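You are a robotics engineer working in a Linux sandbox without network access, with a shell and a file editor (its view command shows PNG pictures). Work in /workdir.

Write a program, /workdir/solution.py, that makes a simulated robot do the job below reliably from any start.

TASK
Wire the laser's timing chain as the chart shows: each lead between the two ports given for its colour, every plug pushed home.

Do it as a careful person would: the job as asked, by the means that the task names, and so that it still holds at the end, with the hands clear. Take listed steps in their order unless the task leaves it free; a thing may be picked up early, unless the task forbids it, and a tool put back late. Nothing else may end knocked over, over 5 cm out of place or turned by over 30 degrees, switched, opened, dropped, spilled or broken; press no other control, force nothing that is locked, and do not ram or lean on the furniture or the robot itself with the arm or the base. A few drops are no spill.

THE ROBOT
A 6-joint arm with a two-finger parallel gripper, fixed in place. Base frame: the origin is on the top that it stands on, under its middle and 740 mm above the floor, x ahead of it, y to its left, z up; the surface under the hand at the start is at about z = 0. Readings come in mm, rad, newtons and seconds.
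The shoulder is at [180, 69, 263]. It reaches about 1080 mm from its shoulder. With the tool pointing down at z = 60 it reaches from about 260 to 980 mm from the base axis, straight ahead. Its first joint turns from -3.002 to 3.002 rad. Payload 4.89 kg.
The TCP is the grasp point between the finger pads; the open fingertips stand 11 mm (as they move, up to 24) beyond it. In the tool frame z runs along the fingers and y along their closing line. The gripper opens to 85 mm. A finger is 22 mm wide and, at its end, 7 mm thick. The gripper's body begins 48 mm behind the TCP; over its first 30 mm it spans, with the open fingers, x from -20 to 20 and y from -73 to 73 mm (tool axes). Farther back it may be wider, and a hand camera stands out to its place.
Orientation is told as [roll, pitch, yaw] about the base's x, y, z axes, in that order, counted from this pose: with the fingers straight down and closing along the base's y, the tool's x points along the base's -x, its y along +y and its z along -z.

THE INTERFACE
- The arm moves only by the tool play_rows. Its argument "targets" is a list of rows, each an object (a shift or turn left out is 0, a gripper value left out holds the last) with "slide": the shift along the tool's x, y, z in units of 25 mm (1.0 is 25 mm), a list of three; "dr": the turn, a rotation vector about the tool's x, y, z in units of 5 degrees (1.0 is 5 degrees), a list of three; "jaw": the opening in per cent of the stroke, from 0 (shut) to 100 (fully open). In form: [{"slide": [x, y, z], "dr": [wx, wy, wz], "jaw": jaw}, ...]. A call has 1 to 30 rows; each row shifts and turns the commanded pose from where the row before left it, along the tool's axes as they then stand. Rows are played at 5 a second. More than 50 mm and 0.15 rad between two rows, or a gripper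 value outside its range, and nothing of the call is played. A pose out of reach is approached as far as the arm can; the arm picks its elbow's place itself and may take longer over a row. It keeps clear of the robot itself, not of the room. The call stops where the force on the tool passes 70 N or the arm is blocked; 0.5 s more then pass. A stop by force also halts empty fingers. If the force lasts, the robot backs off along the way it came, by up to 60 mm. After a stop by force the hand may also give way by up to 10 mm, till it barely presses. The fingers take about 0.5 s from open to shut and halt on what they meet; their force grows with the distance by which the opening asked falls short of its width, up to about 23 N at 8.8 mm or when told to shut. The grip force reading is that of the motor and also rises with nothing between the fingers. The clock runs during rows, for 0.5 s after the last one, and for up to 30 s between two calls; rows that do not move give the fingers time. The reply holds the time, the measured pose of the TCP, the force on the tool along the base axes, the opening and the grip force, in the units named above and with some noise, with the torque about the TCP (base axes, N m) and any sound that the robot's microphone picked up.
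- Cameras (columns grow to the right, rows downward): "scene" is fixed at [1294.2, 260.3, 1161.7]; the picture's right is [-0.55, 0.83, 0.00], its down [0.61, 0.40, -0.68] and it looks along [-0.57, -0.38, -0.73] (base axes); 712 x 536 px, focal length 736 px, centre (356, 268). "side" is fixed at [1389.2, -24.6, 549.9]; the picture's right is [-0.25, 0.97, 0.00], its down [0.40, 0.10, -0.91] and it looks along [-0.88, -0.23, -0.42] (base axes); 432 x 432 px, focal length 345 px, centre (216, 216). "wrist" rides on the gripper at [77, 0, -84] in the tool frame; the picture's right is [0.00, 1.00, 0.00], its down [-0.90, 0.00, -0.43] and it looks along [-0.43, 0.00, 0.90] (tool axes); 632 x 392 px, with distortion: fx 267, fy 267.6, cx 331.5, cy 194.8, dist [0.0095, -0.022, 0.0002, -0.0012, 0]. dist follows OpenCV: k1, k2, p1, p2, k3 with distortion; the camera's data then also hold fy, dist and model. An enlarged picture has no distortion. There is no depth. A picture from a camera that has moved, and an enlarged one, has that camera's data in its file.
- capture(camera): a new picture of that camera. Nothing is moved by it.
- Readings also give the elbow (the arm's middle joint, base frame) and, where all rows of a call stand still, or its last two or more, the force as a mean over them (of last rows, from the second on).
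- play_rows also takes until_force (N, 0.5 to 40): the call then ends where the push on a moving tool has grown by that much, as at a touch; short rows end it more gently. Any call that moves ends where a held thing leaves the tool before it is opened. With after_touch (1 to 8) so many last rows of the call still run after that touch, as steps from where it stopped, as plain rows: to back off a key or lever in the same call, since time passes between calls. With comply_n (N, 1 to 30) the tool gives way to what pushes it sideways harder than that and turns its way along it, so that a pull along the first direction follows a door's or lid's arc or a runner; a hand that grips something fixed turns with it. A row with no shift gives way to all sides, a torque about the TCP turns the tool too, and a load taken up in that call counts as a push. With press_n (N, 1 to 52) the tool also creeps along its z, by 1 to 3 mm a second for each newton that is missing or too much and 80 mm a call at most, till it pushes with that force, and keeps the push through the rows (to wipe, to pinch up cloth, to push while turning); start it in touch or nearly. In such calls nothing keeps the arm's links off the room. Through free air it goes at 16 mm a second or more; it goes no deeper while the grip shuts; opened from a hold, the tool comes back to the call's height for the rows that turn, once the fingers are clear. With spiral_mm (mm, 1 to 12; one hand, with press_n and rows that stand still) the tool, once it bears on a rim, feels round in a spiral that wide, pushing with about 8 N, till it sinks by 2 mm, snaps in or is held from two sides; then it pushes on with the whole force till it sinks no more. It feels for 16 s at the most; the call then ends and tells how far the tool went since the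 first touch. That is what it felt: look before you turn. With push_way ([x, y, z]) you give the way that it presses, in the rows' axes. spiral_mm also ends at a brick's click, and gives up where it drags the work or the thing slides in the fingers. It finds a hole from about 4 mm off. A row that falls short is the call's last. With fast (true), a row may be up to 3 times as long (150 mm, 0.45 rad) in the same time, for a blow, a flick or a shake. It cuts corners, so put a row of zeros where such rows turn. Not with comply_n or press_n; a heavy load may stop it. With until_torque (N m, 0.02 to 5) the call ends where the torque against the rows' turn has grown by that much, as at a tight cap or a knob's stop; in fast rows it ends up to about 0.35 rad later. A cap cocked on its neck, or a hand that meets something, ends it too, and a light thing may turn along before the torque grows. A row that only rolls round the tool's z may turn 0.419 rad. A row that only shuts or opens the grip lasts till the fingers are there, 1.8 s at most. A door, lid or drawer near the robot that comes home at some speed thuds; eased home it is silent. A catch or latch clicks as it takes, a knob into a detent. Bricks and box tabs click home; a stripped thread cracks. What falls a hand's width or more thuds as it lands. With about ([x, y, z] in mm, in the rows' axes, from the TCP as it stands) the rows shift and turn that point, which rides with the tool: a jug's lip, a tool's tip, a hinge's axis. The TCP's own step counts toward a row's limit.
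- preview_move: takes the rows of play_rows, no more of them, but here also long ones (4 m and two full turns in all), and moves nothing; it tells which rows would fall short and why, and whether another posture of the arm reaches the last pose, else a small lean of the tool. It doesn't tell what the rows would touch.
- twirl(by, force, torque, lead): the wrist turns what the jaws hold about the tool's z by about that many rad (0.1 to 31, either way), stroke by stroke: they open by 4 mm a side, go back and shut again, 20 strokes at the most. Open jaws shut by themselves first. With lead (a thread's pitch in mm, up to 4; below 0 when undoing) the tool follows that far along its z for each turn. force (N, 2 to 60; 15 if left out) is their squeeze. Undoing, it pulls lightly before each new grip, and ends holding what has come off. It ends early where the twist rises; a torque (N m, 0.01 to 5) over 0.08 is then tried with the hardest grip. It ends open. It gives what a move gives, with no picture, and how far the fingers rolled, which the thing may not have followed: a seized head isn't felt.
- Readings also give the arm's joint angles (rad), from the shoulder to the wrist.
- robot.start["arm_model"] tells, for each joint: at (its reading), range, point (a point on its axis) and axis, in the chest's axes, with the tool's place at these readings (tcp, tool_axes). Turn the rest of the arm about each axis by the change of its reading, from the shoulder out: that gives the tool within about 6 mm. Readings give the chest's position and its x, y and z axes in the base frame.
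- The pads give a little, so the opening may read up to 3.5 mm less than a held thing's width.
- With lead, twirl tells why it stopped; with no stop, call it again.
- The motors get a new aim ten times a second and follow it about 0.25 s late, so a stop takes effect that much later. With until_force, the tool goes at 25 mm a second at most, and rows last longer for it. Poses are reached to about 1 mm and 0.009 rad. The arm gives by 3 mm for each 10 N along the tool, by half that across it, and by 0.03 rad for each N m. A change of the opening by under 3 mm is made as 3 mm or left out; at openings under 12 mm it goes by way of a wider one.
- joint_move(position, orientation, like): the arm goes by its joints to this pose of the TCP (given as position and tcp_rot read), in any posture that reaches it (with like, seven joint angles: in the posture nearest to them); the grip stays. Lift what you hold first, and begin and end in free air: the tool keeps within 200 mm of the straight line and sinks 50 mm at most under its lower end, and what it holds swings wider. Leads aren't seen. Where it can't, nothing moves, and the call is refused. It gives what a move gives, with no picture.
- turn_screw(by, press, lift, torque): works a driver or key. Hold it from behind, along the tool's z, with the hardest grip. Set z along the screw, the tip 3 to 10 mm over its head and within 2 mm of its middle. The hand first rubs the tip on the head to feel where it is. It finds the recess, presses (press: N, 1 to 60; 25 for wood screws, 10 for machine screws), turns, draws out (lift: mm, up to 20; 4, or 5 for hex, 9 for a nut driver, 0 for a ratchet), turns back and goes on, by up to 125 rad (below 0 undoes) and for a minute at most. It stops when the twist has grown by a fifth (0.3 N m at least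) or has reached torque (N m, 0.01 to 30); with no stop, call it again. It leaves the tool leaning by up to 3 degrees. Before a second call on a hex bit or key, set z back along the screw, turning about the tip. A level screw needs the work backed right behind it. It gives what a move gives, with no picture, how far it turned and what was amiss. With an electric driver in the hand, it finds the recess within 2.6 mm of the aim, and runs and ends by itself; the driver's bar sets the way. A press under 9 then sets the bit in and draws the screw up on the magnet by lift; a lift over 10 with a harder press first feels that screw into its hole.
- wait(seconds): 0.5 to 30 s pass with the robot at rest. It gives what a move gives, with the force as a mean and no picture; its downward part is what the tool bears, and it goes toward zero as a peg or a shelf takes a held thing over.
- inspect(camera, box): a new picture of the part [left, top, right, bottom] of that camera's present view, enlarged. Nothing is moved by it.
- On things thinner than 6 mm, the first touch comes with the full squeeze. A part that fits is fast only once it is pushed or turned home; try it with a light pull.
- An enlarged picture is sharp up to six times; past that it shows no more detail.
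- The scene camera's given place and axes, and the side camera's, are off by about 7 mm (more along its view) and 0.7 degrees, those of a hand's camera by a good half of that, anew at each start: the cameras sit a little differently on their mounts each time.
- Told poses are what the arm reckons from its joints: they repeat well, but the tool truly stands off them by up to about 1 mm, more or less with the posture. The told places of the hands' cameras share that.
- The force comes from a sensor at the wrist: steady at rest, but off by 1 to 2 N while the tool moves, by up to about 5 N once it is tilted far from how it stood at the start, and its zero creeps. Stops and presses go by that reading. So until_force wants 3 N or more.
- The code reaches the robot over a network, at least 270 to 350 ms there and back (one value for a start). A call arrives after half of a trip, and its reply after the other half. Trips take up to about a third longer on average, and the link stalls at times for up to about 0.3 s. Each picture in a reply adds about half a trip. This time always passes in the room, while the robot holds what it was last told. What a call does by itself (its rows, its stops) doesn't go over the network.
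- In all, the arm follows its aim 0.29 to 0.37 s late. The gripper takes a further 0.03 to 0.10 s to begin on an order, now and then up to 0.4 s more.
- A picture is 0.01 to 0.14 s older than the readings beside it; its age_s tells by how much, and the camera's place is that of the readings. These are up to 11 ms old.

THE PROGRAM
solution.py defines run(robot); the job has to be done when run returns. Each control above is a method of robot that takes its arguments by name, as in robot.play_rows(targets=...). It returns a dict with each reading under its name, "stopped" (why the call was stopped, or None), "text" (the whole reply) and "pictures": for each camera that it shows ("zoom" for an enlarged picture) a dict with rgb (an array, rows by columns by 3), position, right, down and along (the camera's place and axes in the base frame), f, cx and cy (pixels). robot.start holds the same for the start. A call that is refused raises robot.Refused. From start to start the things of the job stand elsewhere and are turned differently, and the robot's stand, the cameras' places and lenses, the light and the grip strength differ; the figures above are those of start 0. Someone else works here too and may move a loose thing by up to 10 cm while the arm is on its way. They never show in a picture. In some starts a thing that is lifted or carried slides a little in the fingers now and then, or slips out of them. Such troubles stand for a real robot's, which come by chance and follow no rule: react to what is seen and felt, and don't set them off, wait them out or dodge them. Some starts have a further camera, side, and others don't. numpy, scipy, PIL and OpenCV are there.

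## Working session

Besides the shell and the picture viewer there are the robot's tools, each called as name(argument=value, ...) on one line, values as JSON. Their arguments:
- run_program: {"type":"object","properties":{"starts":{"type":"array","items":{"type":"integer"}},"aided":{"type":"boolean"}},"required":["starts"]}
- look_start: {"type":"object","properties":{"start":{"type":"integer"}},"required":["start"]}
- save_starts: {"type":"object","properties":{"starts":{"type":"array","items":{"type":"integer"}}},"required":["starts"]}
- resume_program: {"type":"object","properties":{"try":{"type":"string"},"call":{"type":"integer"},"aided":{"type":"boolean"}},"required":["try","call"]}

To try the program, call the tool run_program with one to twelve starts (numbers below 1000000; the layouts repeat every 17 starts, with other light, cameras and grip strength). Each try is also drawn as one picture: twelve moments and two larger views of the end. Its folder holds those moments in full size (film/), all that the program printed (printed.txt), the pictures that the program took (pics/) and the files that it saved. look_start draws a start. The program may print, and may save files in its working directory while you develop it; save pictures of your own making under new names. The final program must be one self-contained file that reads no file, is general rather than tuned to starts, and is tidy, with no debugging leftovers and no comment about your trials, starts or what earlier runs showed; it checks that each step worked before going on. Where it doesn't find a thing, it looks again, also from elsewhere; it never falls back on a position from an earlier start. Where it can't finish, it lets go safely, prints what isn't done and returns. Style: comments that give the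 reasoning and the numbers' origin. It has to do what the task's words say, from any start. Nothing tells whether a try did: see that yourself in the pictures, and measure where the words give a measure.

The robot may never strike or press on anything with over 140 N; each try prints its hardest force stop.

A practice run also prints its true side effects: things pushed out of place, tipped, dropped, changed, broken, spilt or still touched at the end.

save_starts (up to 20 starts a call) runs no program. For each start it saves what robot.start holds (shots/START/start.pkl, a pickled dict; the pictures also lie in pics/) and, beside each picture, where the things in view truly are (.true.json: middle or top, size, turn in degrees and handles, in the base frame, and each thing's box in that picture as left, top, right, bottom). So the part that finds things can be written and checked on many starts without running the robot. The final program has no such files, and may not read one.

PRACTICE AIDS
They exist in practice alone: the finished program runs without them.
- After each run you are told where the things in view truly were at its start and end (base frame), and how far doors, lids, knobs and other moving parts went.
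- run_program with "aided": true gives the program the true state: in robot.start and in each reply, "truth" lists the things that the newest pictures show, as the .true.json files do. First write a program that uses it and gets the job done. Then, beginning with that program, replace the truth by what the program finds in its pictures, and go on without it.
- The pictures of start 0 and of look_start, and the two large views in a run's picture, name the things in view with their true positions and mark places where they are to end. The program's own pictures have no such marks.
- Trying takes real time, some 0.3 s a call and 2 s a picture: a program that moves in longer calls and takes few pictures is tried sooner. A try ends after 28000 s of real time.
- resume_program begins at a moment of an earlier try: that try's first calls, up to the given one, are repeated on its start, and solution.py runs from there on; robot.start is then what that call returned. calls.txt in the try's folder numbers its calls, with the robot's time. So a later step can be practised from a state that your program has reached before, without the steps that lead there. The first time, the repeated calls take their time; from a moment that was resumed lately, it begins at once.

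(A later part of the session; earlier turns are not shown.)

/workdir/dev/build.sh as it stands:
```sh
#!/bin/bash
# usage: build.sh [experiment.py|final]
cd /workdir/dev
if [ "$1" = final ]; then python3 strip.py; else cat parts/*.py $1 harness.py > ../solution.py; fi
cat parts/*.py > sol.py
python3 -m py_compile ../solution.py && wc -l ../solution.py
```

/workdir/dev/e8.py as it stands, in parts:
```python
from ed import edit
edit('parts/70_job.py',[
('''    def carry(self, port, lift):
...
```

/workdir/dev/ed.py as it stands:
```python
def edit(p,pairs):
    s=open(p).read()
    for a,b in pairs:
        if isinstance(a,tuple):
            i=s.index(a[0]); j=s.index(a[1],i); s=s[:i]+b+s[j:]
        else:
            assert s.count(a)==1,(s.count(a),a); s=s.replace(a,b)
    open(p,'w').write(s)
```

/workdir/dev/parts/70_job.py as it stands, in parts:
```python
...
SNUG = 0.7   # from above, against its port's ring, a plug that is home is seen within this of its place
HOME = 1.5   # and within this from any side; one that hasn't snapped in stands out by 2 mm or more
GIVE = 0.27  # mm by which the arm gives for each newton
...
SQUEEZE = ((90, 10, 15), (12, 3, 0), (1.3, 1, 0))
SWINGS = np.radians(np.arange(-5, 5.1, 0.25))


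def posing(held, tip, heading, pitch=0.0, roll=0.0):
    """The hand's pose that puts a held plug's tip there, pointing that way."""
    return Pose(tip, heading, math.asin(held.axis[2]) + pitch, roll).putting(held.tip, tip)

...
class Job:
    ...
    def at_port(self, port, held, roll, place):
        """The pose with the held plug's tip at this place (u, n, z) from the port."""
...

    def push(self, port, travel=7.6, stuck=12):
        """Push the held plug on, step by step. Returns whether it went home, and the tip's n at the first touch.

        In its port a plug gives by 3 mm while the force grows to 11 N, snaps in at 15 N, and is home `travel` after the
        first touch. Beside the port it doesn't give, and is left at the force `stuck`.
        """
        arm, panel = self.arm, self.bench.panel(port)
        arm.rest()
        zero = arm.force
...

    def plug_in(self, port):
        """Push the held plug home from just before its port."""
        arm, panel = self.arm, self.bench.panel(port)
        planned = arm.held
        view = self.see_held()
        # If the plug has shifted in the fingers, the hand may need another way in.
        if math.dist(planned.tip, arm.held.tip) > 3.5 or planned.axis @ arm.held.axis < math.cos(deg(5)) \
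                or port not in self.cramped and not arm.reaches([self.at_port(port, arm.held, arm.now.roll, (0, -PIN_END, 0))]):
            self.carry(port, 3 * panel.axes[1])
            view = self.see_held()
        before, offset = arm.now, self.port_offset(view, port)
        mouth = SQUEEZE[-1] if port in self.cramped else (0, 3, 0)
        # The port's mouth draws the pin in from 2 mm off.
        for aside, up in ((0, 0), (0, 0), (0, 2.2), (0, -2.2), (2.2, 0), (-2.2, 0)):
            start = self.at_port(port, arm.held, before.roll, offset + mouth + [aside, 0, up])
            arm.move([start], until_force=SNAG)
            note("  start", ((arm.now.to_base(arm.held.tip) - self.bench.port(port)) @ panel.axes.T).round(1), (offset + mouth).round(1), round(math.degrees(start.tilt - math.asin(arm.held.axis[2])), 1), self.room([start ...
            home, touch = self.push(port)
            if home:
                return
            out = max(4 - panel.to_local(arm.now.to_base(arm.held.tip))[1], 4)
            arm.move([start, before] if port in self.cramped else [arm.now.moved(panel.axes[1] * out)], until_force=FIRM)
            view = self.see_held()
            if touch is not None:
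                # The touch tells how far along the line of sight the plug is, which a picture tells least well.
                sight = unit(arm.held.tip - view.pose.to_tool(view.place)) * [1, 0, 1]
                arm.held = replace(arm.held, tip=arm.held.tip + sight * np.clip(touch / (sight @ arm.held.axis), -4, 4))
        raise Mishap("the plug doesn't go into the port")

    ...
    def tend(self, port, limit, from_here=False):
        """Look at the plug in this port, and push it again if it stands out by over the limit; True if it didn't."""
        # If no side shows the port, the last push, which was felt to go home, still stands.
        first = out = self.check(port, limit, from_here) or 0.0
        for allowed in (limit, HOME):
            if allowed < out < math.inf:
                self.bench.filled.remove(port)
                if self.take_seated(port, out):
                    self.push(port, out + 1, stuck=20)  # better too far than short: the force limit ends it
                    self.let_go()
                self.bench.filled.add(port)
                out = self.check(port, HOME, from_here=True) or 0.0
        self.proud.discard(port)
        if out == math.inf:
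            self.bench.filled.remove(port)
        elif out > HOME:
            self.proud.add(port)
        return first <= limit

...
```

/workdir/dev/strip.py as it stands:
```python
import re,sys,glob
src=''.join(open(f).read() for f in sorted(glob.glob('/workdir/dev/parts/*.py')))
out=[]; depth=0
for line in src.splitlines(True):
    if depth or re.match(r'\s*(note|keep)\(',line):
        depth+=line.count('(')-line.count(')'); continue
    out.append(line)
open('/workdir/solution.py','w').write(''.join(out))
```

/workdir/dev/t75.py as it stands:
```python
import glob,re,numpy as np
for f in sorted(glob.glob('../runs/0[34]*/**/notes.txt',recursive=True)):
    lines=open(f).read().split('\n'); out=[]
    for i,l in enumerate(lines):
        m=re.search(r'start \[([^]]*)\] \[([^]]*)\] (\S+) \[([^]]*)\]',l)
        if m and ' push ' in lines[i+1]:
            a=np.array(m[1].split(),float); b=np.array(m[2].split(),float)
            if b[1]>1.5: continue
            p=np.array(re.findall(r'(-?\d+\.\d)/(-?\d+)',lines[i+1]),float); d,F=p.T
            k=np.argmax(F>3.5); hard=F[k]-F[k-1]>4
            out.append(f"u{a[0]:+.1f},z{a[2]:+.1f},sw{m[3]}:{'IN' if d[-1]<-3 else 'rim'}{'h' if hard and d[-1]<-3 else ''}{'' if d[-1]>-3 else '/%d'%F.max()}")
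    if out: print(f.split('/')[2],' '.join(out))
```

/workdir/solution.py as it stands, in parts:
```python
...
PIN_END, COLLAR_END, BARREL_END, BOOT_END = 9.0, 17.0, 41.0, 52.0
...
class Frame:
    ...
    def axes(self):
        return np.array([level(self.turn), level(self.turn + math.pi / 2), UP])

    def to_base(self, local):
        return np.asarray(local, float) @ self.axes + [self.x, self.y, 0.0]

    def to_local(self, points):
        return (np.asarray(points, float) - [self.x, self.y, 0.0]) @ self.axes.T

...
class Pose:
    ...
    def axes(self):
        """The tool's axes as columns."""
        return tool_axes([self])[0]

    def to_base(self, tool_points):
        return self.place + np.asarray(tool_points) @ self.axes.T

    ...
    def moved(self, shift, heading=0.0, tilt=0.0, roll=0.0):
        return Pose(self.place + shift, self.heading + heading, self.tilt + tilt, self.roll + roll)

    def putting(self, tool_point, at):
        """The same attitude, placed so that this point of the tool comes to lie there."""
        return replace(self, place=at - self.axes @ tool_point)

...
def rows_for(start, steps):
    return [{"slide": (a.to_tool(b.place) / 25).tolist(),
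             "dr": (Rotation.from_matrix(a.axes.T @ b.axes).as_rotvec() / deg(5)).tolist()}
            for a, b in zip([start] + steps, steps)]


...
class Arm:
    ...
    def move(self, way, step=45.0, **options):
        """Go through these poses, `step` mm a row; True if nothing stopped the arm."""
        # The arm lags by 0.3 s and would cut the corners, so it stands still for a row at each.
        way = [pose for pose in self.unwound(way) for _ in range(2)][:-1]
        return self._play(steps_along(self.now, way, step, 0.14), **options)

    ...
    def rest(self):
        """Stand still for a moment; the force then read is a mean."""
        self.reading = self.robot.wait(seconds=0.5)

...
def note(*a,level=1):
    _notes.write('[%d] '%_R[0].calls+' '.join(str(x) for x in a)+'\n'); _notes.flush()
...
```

```bash
cd /workdir/dev; python3 - <<'EOF'
from ed import edit
edit('parts/70_job.py',[
(('    def push(self, port, travel=7.6','    def plug_in(self, port):'),'''    def push(self, port, travel=PIN_END, stuck=12.0, most=26.0):
        """Push the held plug on, step by step. Returns whether the port has it, and the tip's n at the first touch.

        In its port a plug gives by 4 mm while the force grows to 15 N; then it is heard to snap in, and is home within
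        2 mm. Beside the port it doesn't give, and is left at the force `stuck`. No push goes on for more than `travel`
        after the first touch, or past the force `most`: the plug is then sliding in the fingers, or about to.
        """
        arm, panel = self.arm, self.bench.panel(port)
        arm.rest()
        zero = arm.force
        depths, forces = [panel.to_local(arm.now.to_base(arm.held.tip))[1]], [0.0]
        touch, snap, gone, roll = None, None, 0.0, arm.now.roll
        tilts = [self.at_port(port, arm.held, roll, (0, depths[0], 0)).tilt]
        while depths[-1] > (touch or 0) - 11 and forces[-1] < most and len(depths) < 34:
            # An instrument may slide from 17 N on, so the steps get shorter toward the end.
            step = 1.7 if forces[-1] < 7 else 1.2 if snap is None or forces[-1] < 12 else 0.7
            now, aim = arm.now, max(depths[-1] - GIVE * forces[-1] - step, -PIN_END)
            tilts.append(self.at_port(port, arm.held, roll, (0, aim, 0)).tilt)
            tip = now.to_base(arm.held.tip) - step * panel.axes[1]
            goal = now.moved(0, tilt=tilts[-1] - tilts[-2]).putting(arm.held.tip, tip)
            # Two rows that stand still make the force a mean.
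            arm.reading = arm.robot.play_rows(targets=rows_for(now, [goal]) + [{}, {}])
            depths.append(panel.to_local(arm.now.to_base(arm.held.tip))[1])
            forces.append((arm.force - zero) @ panel.axes[1])
            if "snap" in arm.reading.get("heard", ""):
                snap = depths[-1]
            if touch is None and forces[-1] > 3.5:
                touch = depths[-1] if forces[-1] - forces[-2] > 4 else np.interp(3.5, forces[-2:], depths[-2:])
            gone = 0.0 if touch is None else touch - depths[-1]
            if snap is None:
                ended = gone > travel or forces[-1] > stuck and gone < 1.2
            else:
                ended = snap - depths[-1] > 2.2 or forces[-1] > 15 and depths[-2] - depths[-1] < 0.7
            stalled = len(depths) > 3 and depths[-4] - depths[-1] < 0.5 and forces[-1] - forces[-4] < 1.5
            if ended or stalled:
                break
        note("  push", snap is not None, " ".join(f"{d:.1f}/{f:.0f}" for d, f in zip(depths, forces)), ((arm.force - zero) @ panel.axes.T).round())
        arm.move([arm.now.moved(panel.axes[1] * GIVE * max(forces[-1], 0))])
        # A plug that jams half way lines itself up when it is let go, and can be pushed on, if there is room to take it anew.
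        return snap is not None or gone > 3 and forces[-1] > 15 and port not in self.cramped, touch

'''),
('''        mouth = SQUEEZE[-1] if port in self.cramped else (0, 3, 0)
        # The port's mouth draws the pin in from 2 mm off.
        for aside, up in ((0, 0), (0, 0), (0, 2.2), (0, -2.2), (2.2, 0), (-2.2, 0)):
''','''        mouth, aims = (SQUEEZE[-1], SQUEEZE_AIMS) if port in self.cramped else ((0, 3, 0), AIMS)
        for aside, up in aims:
'''),
('''            home, touch = self.push(port)
            if home:
''','''            inside, touch = self.push(port)
            if inside:
'''),
('''                    self.push(port, out + 1, stuck=20)  # better too far than short: the force limit ends it
''','''                    # One that is nearly home slides at 9 N; farther out it may still have to snap in, at up to 23 N.
                    self.push(port, travel=out + 2, stuck=math.inf, most=19 + out)
'''),
('''SWINGS = np.radians(np.arange(-5, 5.1, 0.25))
''','''SWINGS = np.radians(np.arange(-5, 5.1, 0.25))
# The port's mouth draws the pin in from 2 mm off; if the pin misses, these shifts (u, z) of the aim are tried in turn.
# The squeeze spends some of that play to gain room, so it gives that back first.
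AIMS = ((0, 0), (0, 0), (0, 2.2), (0, -2.2), (2.2, 0), (-2.2, 0))
SQUEEZE_AIMS = ((0, 0), (-1.3, 0), (-2.4, 0), (-1.3, 2.2), (-1.3, -2.2), (1.3, 0))
'''),
('''one that hasn't snapped in stands out by 2 mm or more''','''a plug snaps in about this far from home'''),
])
EOF
./build.sh empty.py; grep -n "^SNUG\|^HOME" ../solution.py
```

```text
2048 ../solution.py
1205:SNUG = 0.7   # from above, against its port's ring, a plug that is home is seen within this of its place
1206:HOME = 1.5   # and within this from any side; a plug snaps in about this far from home
```

run_program(starts=[5124,3016,58,5138,5175,5192], aided=true)

```text
start 5124: the program ran to its end; ended at 1036 s after 537 calls; force stops 0; side effects: none; picture: runs/050_start5124/film.png
truly, at the start (base frame, mm): green lead middle [838.0, -11.0, 3.0]; green plug middle [681.0, 18.0, 7.0], turned -82.0 degrees; green plug middle [679.0, -25.0, 7.0], turned 77.0 degrees; white lead middle [245.0, -24.0, 3.0]; white plug middle [386.0, 59.0, 7.0], turned -79.0 degrees; white plug middle [396.0, 17.0, 7.0], turned 107.0 degrees; red lead middle [622.0, -248.0, 3.0]; red plug middle [468.0, -211.0, 7.0], turned 78.0 degrees; red plug middle [459.0, -253.0, 7.0], turned 34.0 degrees; orange lead middle [317.0, -2.0, 4.0]; orange plug middle [471.0, -51.0, 6.0], turned -113.0 degrees; orange plug middle [449.0, -89.0, 7.0], turned -112.0 degrees; yellow lead middle [815.0, -228.0, 3.0]; yellow plug middle [658.0, -193.0, 7.0], turned -53.0 degrees; yellow plug middle [656.0, -246.0, 7.0], turned 114.0 degrees; blue lead middle [236.0, -205.0, 3.0]
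truly, at the end (base frame, mm): green lead middle [457.0, -153.0, 19.0]; green plug middle [370.0, -288.0, 40.0], turned -7.0 degrees; green plug middle [545.0, -288.0, 40.0], turned 161.0 degrees; white lead middle [294.0, -200.0, 17.0]; white plug middle [154.0, -255.0, 40.0], turned -11.0 degrees; white plug middle [455.0, -288.0, 40.0], turned 10.0 degrees; red lead middle [744.0, -248.0, 20.0]; red plug middle [815.0, -288.0, 40.0], turned 176.0 degrees; red plug middle [635.0, -288.0, 40.0], turned 0.0 degrees; orange lead middle [261.0, -190.0, 19.0]; orange plug middle [208.0, -266.0, 40.0], turned -5.0 degrees; orange plug middle [310.0, -288.0, 40.0], turned 3.0 degrees; yellow lead middle [744.0, -200.0, 15.0]; yellow plug middle [755.0, -288.0, 40.0], turned 50.0 degrees; yellow plug middle [590.0, -288.0, 40.0], turned 7.0 degrees; blue lead middle [307.0, -189.0, 14.0]
All twelve plugs are home.
real 822 s, cpu 95 s

start 3016: the program ran to its end; ended at 1160 s after 585 calls; force stops 0; side effects: none; picture: runs/050_start3016/film.png
truly, at the start (base frame, mm): green lead middle [838.0, -11.0, 3.0]; green plug middle [681.0, 18.0, 7.0], turned -82.0 degrees; green plug middle [679.0, -25.0, 7.0], turned 77.0 degrees; white lead middle [245.0, -24.0, 3.0]; white plug middle [386.0, 59.0, 7.0], turned -79.0 degrees; white plug middle [396.0, 17.0, 7.0], turned 107.0 degrees; red lead middle [622.0, -248.0, 3.0]; red plug middle [468.0, -211.0, 7.0], turned 78.0 degrees; red plug middle [459.0, -253.0, 7.0], turned 34.0 degrees; orange lead middle [317.0, -2.0, 4.0]; orange plug middle [471.0, -51.0, 6.0], turned -113.0 degrees; orange plug middle [449.0, -89.0, 7.0], turned -112.0 degrees; yellow lead middle [815.0, -228.0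, 3.0]; yellow plug middle [658.0, -193.0, 7.0], turned -53.0 degrees; yellow plug middle [656.0, -246.0, 7.0], turned 114.0 degrees; blue lead middle [236.0, -205.0, 3.0]
truly, at the end (base frame, mm): green lead middle [399.0, -214.0, 28.0]; green plug middle [370.0, -288.0, 40.0], turned 178.0 degrees; green plug middle [545.0, -288.0, 40.0], turned 171.0 degrees; white lead middle [301.0, -186.0, 19.0]; white plug middle [155.0, -257.0, 40.0], turned -12.0 degrees; white plug middle [455.0, -288.0, 40.0], turned 13.0 degrees; red lead middle [744.0, -250.0, 19.0]; red plug middle [815.0, -288.0, 40.0], turned 179.0 degrees; red plug middle [635.0, -288.0, 40.0], turned -1.0 degrees; orange lead middle [237.0, -144.0, 13.0]; orange plug middle [209.0, -268.0, 40.0], turned -11.0 degrees; orange plug middle [310.0, -288.0, 40.0], turned 175.0 degrees; yellow lead middle [745.0, -200.0, 15.0]; yellow plug middle [755.0, -288.0, 40.0], turned 20.0 degrees; yellow plug middle [590.0, -288.0, 40.0], turned 7.0 degrees; blue lead middle [269.0, -215.0, 17.0]
yellow lead to Q-SWITCH: the fingers came down on something
green lead to GATE: the fingers came down on something
All twelve plugs are home.
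real 875 s, cpu 109 s

start 58: the program ran to its end; ended at 1040 s after 535 calls; force stops 0; side effects: none; picture: runs/050_start58/film.png
truly, at the start (base frame, mm): green lead middle [838.0, -11.0, 3.0]; green plug middle [681.0, 18.0, 7.0], turned -82.0 degrees; green plug middle [679.0, -25.0, 7.0], turned 77.0 degrees; white lead middle [245.0, -24.0, 3.0]; white plug middle [386.0, 59.0, 7.0], turned -79.0 degrees; white plug middle [396.0, 17.0, 7.0], turned 107.0 degrees; red lead middle [622.0, -248.0, 3.0]; red plug middle [468.0, -211.0, 7.0], turned 78.0 degrees; red plug middle [459.0, -253.0, 7.0], turned 34.0 degrees; orange lead middle [317.0, -2.0, 4.0]; orange plug middle [471.0, -51.0, 6.0], turned -113.0 degrees; orange plug middle [449.0, -89.0, 7.0], turned -112.0 degrees; yellow lead middle [815.0, -228.0, 3.0]; yellow plug middle [658.0, -193.0, 7.0], turned -53.0 degrees; yellow plug middle [656.0, -246.0, 7.0], turned 114.0 degrees; blue lead middle [236.0, -205.0, 3.0]
truly, at the end (base frame, mm): green lead middle [454.0, -154.0, 19.0]; green plug middle [370.0, -288.0, 40.0], turned -106.0 degrees; green plug middle [545.0, -288.0, 40.0], turned 160.0 degrees; white lead middle [278.0, -180.0, 18.0]; white plug middle [154.0, -255.0, 39.0], turned -10.0 degrees; white plug middle [455.0, -288.0, 40.0], turned 11.0 degrees; red lead middle [784.0, -238.0, 11.0]; red plug middle [815.0, -288.0, 40.0], turned -178.0 degrees; red plug middle [635.0, -288.0, 40.0], turned 1.0 degrees; orange lead middle [225.0, -156.0, 13.0]; orange plug middle [208.0, -266.0, 40.0], turned -7.0 degrees; orange plug middle [310.0, -288.0, 40.0], turned 124.0 degrees; yellow lead middle [742.0, -206.0, 14.0]; yellow plug middle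 [755.0, -288.0, 40.0], turned 179.0 degrees; yellow plug middle [590.0, -288.0, 40.0], turned 5.0 degrees; blue lead middle [307.0, -188.0, 13.0]
All twelve plugs are home.
real 813 s, cpu 89 s

start 5138: the program ran to its end; ended at 1089 s after 565 calls; force stops 0; side effects: none; picture: runs/050_start5138/film.png
truly, at the start (base frame, mm): green lead middle [505.0, -556.0, 3.0]; green plug middle [432.0, -413.0, 7.0], turned -135.0 degrees; green plug middle [397.0, -438.0, 7.0], turned 24.0 degrees; white lead middle [198.0, -111.0, 3.0]; white plug middle [288.0, -243.0, 7.0], turned 36.0 degrees; white plug middle [250.0, -262.0, 7.0], turned -162.0 degrees; red lead middle [297.0, -598.0, 3.0]; red plug middle [241.0, -444.0, 6.0], turned 26.0 degrees; red plug middle [205.0, -471.0, 6.0], turned 26.0 degrees; orange lead middle [111.0, -240.0, 3.0]; orange plug middle [232.0, -345.0, 7.0], turned 50.0 degrees; orange plug middle [199.0, -374.0, 7.0], turned -148.0 degrees; yellow lead middle [325.0, -775.0, 3.0]; yellow plug middle [309.0, -615.0, 7.0], turned 7.0 degrees; yellow plug middle [266.0, -626.0, 7.0], turned -133.0 degrees; blue lead middle [-44.0, -316.0, 3.0]
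truly, at the end (base frame, mm): green lead middle [208.0, -469.0, 45.0]; green plug middle [58.0, -465.0, 40.0], turned 132.0 degrees; green plug middle [182.0, -589.0, 40.0], turned 34.0 degrees; white lead middle [56.0, -335.0, 33.0]; white plug middle [118.0, -525.0, 40.0], turned -37.0 degrees; white plug middle [-94.0, -314.0, 40.0], turned -45.0 degrees; red lead middle [407.0, -696.0, 16.0]; red plug middle [373.0, -780.0, 40.0], turned 122.0 degrees; red plug middle [246.0, -653.0, 40.0], turned 129.0 degrees; orange lead middle [85.0, -281.0, 17.0]; orange plug middle [-55.0, -352.0, 40.0], turned -44.0 degrees; orange plug middle [15.0, -423.0, 39.0], turned -13.0 degrees; yellow lead middle [339.0, -710.0, 10.0]; yellow plug middle [330.0, -737.0, 40.0], turned -30.0 degrees; yellow plug middle [214.0, -621.0, 40.0], turned -43.0 degrees; blue lead middle [49.0, -358.0, 16.0]
yellow lead to B: the plug slipped out of the fingers
white lead to E: the fingers came down on something
All twelve plugs are home.
real 842 s, cpu 100 s

start 5175: the program ran to its end; ended at 1028 s after 536 calls; force stops 0; side effects: none; picture: runs/050_start5175/film.png
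truly, at the start (base frame, mm): green lead middle [838.0, -11.0, 3.0]; green plug middle [681.0, 18.0, 7.0], turned -82.0 degrees; green plug middle [679.0, -25.0, 7.0], turned 77.0 degrees; white lead middle [245.0, -24.0, 3.0]; white plug middle [386.0, 59.0, 7.0], turned -79.0 degrees; white plug middle [396.0, 17.0, 7.0], turned 107.0 degrees; red lead middle [622.0, -248.0, 3.0]; red plug middle [468.0, -211.0, 7.0], turned 78.0 degrees; red plug middle [459.0, -253.0, 7.0], turned 34.0 degrees; orange lead middle [317.0, -2.0, 4.0]; orange plug middle [471.0, -51.0, 6.0], turned -113.0 degrees; orange plug middle [449.0, -89.0, 7.0], turned -112.0 degrees; yellow lead middle [815.0, -228.0, 3.0]; yellow plug middle [658.0, -193.0, 7.0], turned -53.0 degrees; yellow plug middle [656.0, -246.0, 7.0], turned 114.0 degrees; blue lead middle [236.0, -205.0, 3.0]
truly, at the end (base frame, mm): green lead middle [422.0, -172.0, 22.0]; green plug middle [370.0, -288.0, 40.0], turned -174.0 degrees; green plug middle [545.0, -288.0, 40.0], turned 169.0 degrees; white lead middle [279.0, -182.0, 19.0]; white plug middle [155.0, -256.0, 40.0], turned -12.0 degrees; white plug middle [455.0, -288.0, 40.0], turned 12.0 degrees; red lead middle [780.0, -239.0, 12.0]; red plug middle [815.0, -288.0, 40.0], turned -137.0 degrees; red plug middle [635.0, -288.0, 40.0], turned 2.0 degrees; orange lead middle [260.0, -167.0, 14.0]; orange plug middle [208.0, -267.0, 40.0], turned -8.0 degrees; orange plug middle [310.0, -288.0, 41.0], turned -140.0 degrees; yellow lead middle [739.0, -198.0, 14.0]; yellow plug middle [755.0, -288.0, 40.0], turned 178.0 degrees; yellow plug middle [590.0, -288.0, 40.0], turned 7.0 degrees; blue lead middle [284.0, -195.0, 19.0]
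All twelve plugs are home.
real 815 s, cpu 93 s

start 5192: the program ran to its end; ended at 1145 s after 579 calls; force stops 0; side effects: none; picture: runs/050_start5192/film.png
truly, at the start (base frame, mm): green lead middle [838.0, -11.0, 3.0]; green plug middle [681.0, 18.0, 7.0], turned -82.0 degrees; green plug middle [679.0, -25.0, 7.0], turned 77.0 degrees; white lead middle [245.0, -24.0, 3.0]; white plug middle [386.0, 59.0, 7.0], turned -79.0 degrees; white plug middle [396.0, 17.0, 7.0], turned 107.0 degrees; red lead middle [622.0, -248.0, 3.0]; red plug middle [468.0, -211.0, 7.0], turned 78.0 degrees; red plug middle [459.0, -253.0, 7.0], turned 34.0 degrees; orange lead middle [317.0, -2.0, 4.0]; orange plug middle [471.0, -51.0, 6.0], turned -113.0 degrees; orange plug middle [449.0, -89.0, 7.0], turned -112.0 degrees; yellow lead middle [815.0, -228.0, 3.0]; yellow plug middle [658.0, -193.0, 7.0], turned -53.0 degrees; yellow plug middle [656.0, -246.0, 7.0], turned 114.0 degrees; blue lead middle [236.0, -205.0, 3.0]
truly, at the end (base frame, mm): green lead middle [460.0, -151.0, 18.0]; green plug middle [370.0, -288.0, 40.0], turned -4.0 degrees; green plug middle [545.0, -288.0, 40.0], turned 35.0 degrees; white lead middle [299.0, -182.0, 20.0]; white plug middle [155.0, -256.0, 40.0], turned -12.0 degrees; white plug middle [455.0, -288.0, 40.0], turned 4.0 degrees; red lead middle [743.0, -249.0, 20.0]; red plug middle [815.0, -288.0, 40.0], turned -8.0 degrees; red plug middle [635.0, -288.0, 40.0], turned -1.0 degrees; orange lead middle [253.0, -150.0, 16.0]; orange plug middle [310.0, -288.0, 40.0], turned 155.0 degrees; orange plug middle [209.0, -267.0, 40.0], turned -12.0 degrees; yellow lead middle [742.0, -195.0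, 15.0]; yellow plug middle [755.0, -288.0, 40.0], turned 177.0 degrees; yellow plug middle [591.0, -288.0, 39.0], turned 14.0 degrees; blue lead middle [270.0, -210.0, 20.0]
All twelve plugs are home.
real 934 s, cpu 96 s
```

```bash
cd /workdir/dev; ls ../runs | tail -7; python3 t75.py | grep ^050 | cut -c1-250; cat > t76.sh <<'EOF'
#!/bin/bash
# pushes that weren't plain, and the last look at every port
for r in $(ls ../runs | grep ^$1); do f=$(find ../runs/$r -name notes.txt); echo "== $r: pushes $(grep -c ' push ' $f), snaps $(grep -c 'push True' $f); last outs: $(grep '  out' $f | tail -12 | awk '{printf "%s ", $NF}')"; grep -A3 -E "push False|push True -" $f | grep -E "push False|push True -|  out" | cut -c1-190; done
EOF
chmod +x t76.sh; ./t76.sh 050
```

```text
049_start5158
050_start3016
050_start5124
050_start5138
050_start5175
050_start5192
050_start58
== 050_start3016: pushes 13, snaps 12; last outs: -0.3 -0.5 -0.3 0.1 0.0 0.0 -0.0 -0.0 -0.4 -0.3 -0.2 0.1 
[265]   push False 1.2/0 -0.6/-0 -1.7/2 -1.8/8 -1.9/12 -1.9/15 [ 2. 15.  1.]
== 050_start5124: pushes 13, snaps 12; last outs: -0.3 -0.1 -0.2 0.1 -0.0 -0.0 0.0 -0.4 -0.0 0.0 -0.1 -0.0 
[233]   push False 0.8/0 -0.4/2 -0.4/8 -0.4/12 [ 0. 12.  1.]
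== 050_start5138: pushes 12, snaps 12; last outs: 0.1 -0.2 0.1 0.2 0.2 0.2 -0.0 -0.0 -0.1 -0.4 -0.0 -0.3 
== 050_start5175: pushes 13, snaps 12; last outs: -0.7 -0.6 -0.1 -0.2 0.0 -0.0 -0.2 -0.6 -0.5 -0.3 -0.3 -0.1 
[236]   push False 0.9/0 0.9/5 0.6/9 0.2/12 [ 0. 12. -0.]
== 050_start5192: pushes 13, snaps 12; last outs: -0.6 -0.4 -0.3 0.4 -0.0 0.5 -0.1 -0.3 0.1 -0.3 -0.1 0.0 
[290]   push False -7.9/0 -8.0/4 -8.1/10 -8.1/13 -8.1/17 -8.3/20 [-1. 20.  3.]
[294]   out D 0.8
== 050_start58: pushes 14, snaps 12; last outs: -0.5 -0.4 -0.1 0.2 -0.1 -0.1 -0.1 -0.2 -0.3 -0.2 0.7 -0.3 
[232]   push False 1.7/0 -0.2/3 -0.2/5 -0.2/11 -0.2/14 [ 2. 14.  2.]
[399]   push False 3.0/0 2.3/2 2.2/8 2.2/10 2.2/14 [ 1. 14.  3.]
```

```bash
cd /workdir/dev; ./build.sh final; awk 'length>128' ../solution.py | wc -l; grep -nE "note\(|keep\(|truth|open\(|pickle" ../solution.py; python3 -m pyflakes ../solution.py 2>/dev/null | head; cp ../solution.py old/final_v37.py; rm -rf old/parts_v37; cp -r parts old/parts_v37; sed -n '/    def push(self/,/    def stands_out/p' ../solution.py; sed -n '/    def tend(self/,/    def wire/p' ../solution.py
```

```text
1989 ../solution.py
0
    def push(self, port, travel=PIN_END, stuck=12.0, most=26.0):
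        """Push the held plug on, step by step. Returns whether the port has it, and the tip's n at the first touch.

        In its port a plug gives by 4 mm while the force grows to 15 N; then it is heard to snap in, and is home within
        2 mm. Beside the port it doesn't give, and is left at the force `stuck`. No push goes on for more than `travel`
        after the first touch, or past the force `most`: the plug is then sliding in the fingers, or about to.
        """
        arm, panel = self.arm, self.bench.panel(port)
        arm.rest()
        zero = arm.force
        depths, forces = [panel.to_local(arm.now.to_base(arm.held.tip))[1]], [0.0]
        touch, snap, gone, roll = None, None, 0.0, arm.now.roll
        tilts = [self.at_port(port, arm.held, roll, (0, depths[0], 0)).tilt]
        while depths[-1] > (touch or 0) - 11 and forces[-1] < most and len(depths) < 34:
            # An instrument may slide from 17 N on, so the steps get shorter toward the end.
            step = 1.7 if forces[-1] < 7 else 1.2 if snap is None or forces[-1] < 12 else 0.7
            now, aim = arm.now, max(depths[-1] - GIVE * forces[-1] - step, -PIN_END)
            tilts.append(self.at_port(port, arm.held, roll, (0, aim, 0)).tilt)
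            tip = now.to_base(arm.held.tip) - step * panel.axes[1]
            goal = now.moved(0, tilt=tilts[-1] - tilts[-2]).putting(arm.held.tip, tip)
            # Two rows that stand still make the force a mean.
            arm.reading = arm.robot.play_rows(targets=rows_for(now, [goal]) + [{}, {}])
            depths.append(panel.to_local(arm.now.to_base(arm.held.tip))[1])
            forces.append((arm.force - zero) @ panel.axes[1])
            if "snap" in arm.reading.get("heard", ""):
                snap = depths[-1]
            if touch is None and forces[-1] > 3.5:
                touch = depths[-1] if forces[-1] - forces[-2] > 4 else np.interp(3.5, forces[-2:], depths[-2:])
            gone = 0.0 if touch is None else touch - depths[-1]
            if snap is None:
                ended = gone > travel or forces[-1] > stuck and gone < 1.2
            else:
                ended = snap - depths[-1] > 2.2 or forces[-1] > 15 and depths[-2] - depths[-1] < 0.7
            stalled = len(depths) > 3 and depths[-4] - depths[-1] < 0.5 and forces[-1] - forces[-4] < 1.5
            if ended or stalled:
                break
        arm.move([arm.now.moved(panel.axes[1] * GIVE * max(forces[-1], 0))])
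        # A plug that jams half way lines itself up when it is let go, and can be pushed on, if there is room to take it anew.
        return snap is not None or gone > 3 and forces[-1] > 15 and port not in self.cramped, touch

    def plug_in(self, port):
        """Push the held plug home from just before its port."""
        arm, panel = self.arm, self.bench.panel(port)
        planned = arm.held
        view = self.see_held()
        # If the plug has shifted in the fingers, the hand may need another way in.
        if math.dist(planned.tip, arm.held.tip) > 3.5 or planned.axis @ arm.held.axis < math.cos(deg(5)) \
                or port not in self.cramped and not arm.reaches([self.at_port(port, arm.held, arm.now.roll, (0, -PIN_END, 0))]):
            self.carry(port, 3 * panel.axes[1])
            view = self.see_held()
        before, offset = arm.now, self.port_offset(view, port)
        mouth, aims = (SQUEEZE[-1], SQUEEZE_AIMS) if port in self.cramped else ((0, 3, 0), AIMS)
        for aside, up in aims:
            start = self.at_port(port, arm.held, before.roll, offset + mouth + [aside, 0, up])
            arm.move([start], until_force=SNAG)
            inside, touch = self.push(port)
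            if inside:
                return
            out = max(4 - panel.to_local(arm.now.to_base(arm.held.tip))[1], 4)
            arm.move([start, before] if port in self.cramped else [arm.now.moved(panel.axes[1] * out)], until_force=FIRM)
            view = self.see_held()
            if touch is not None:
                # The touch tells how far along the line of sight the plug is, which a picture tells least well.
                sight = unit(arm.held.tip - view.pose.to_tool(view.place)) * [1, 0, 1]
                arm.held = replace(arm.held, tip=arm.held.tip + sight * np.clip(touch / (sight @ arm.held.axis), -4, 4))
        raise Mishap("the plug doesn't go into the port")

    def stands_out(self, port):
    def tend(self, port, limit, from_here=False):
        """Look at the plug in this port, and push it again if it stands out by over the limit; True if it didn't."""
        # If no side shows the port, the last push, which was felt to go home, still stands.
        first = out = self.check(port, limit, from_here) or 0.0
        for allowed in (limit, HOME):
            if allowed < out < math.inf:
                self.bench.filled.remove(port)
                if self.take_seated(port, out):
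                    # One that is nearly home slides at 9 N; farther out it may still have to snap in, at up to 23 N.
                    self.push(port, travel=out + 2, stuck=math.inf, most=19 + out)
                    self.let_go()
                self.bench.filled.add(port)
                out = self.check(port, HOME, from_here=True) or 0.0
        self.proud.discard(port)
        if out == math.inf:
            self.bench.filled.remove(port)
        elif out > HOME:
            self.proud.add(port)
        return first <= limit

    def connect(self, plug, port):
        if not self.pick(plug, port):
            self.failures[plug.colour] += 0.5
            return self.lay_out(plug, port)
        self.loose.remove(plug)
        self.carry(port, 55 * UP, 35 * UP)
        try:
            self.plug_in(port)
        except Mishap:
            # The fingers may have slid off a plug that the port holds.
            self.put_down()
            if self.check(port, HOME) in (None, math.inf):
                raise
        else:
            self.let_go()
        self.bench.filled.add(port)
        self.tend(port, HOME, from_here=True)
        if port not in self.bench.filled:
            raise Mishap("the plug doesn't stay in its port")
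        # A finished lead gets a good look, as its plugs are easier to get at before their neighbours are in.
        for end in CHART[plug.colour] if self.bench.filled.issuperset(CHART[plug.colour]) else ():
            self.tend(end, SNUG)
            if end not in self.bench.filled:
                raise Mishap(f"its plug has come out of {end}")

    def wire(self):
```

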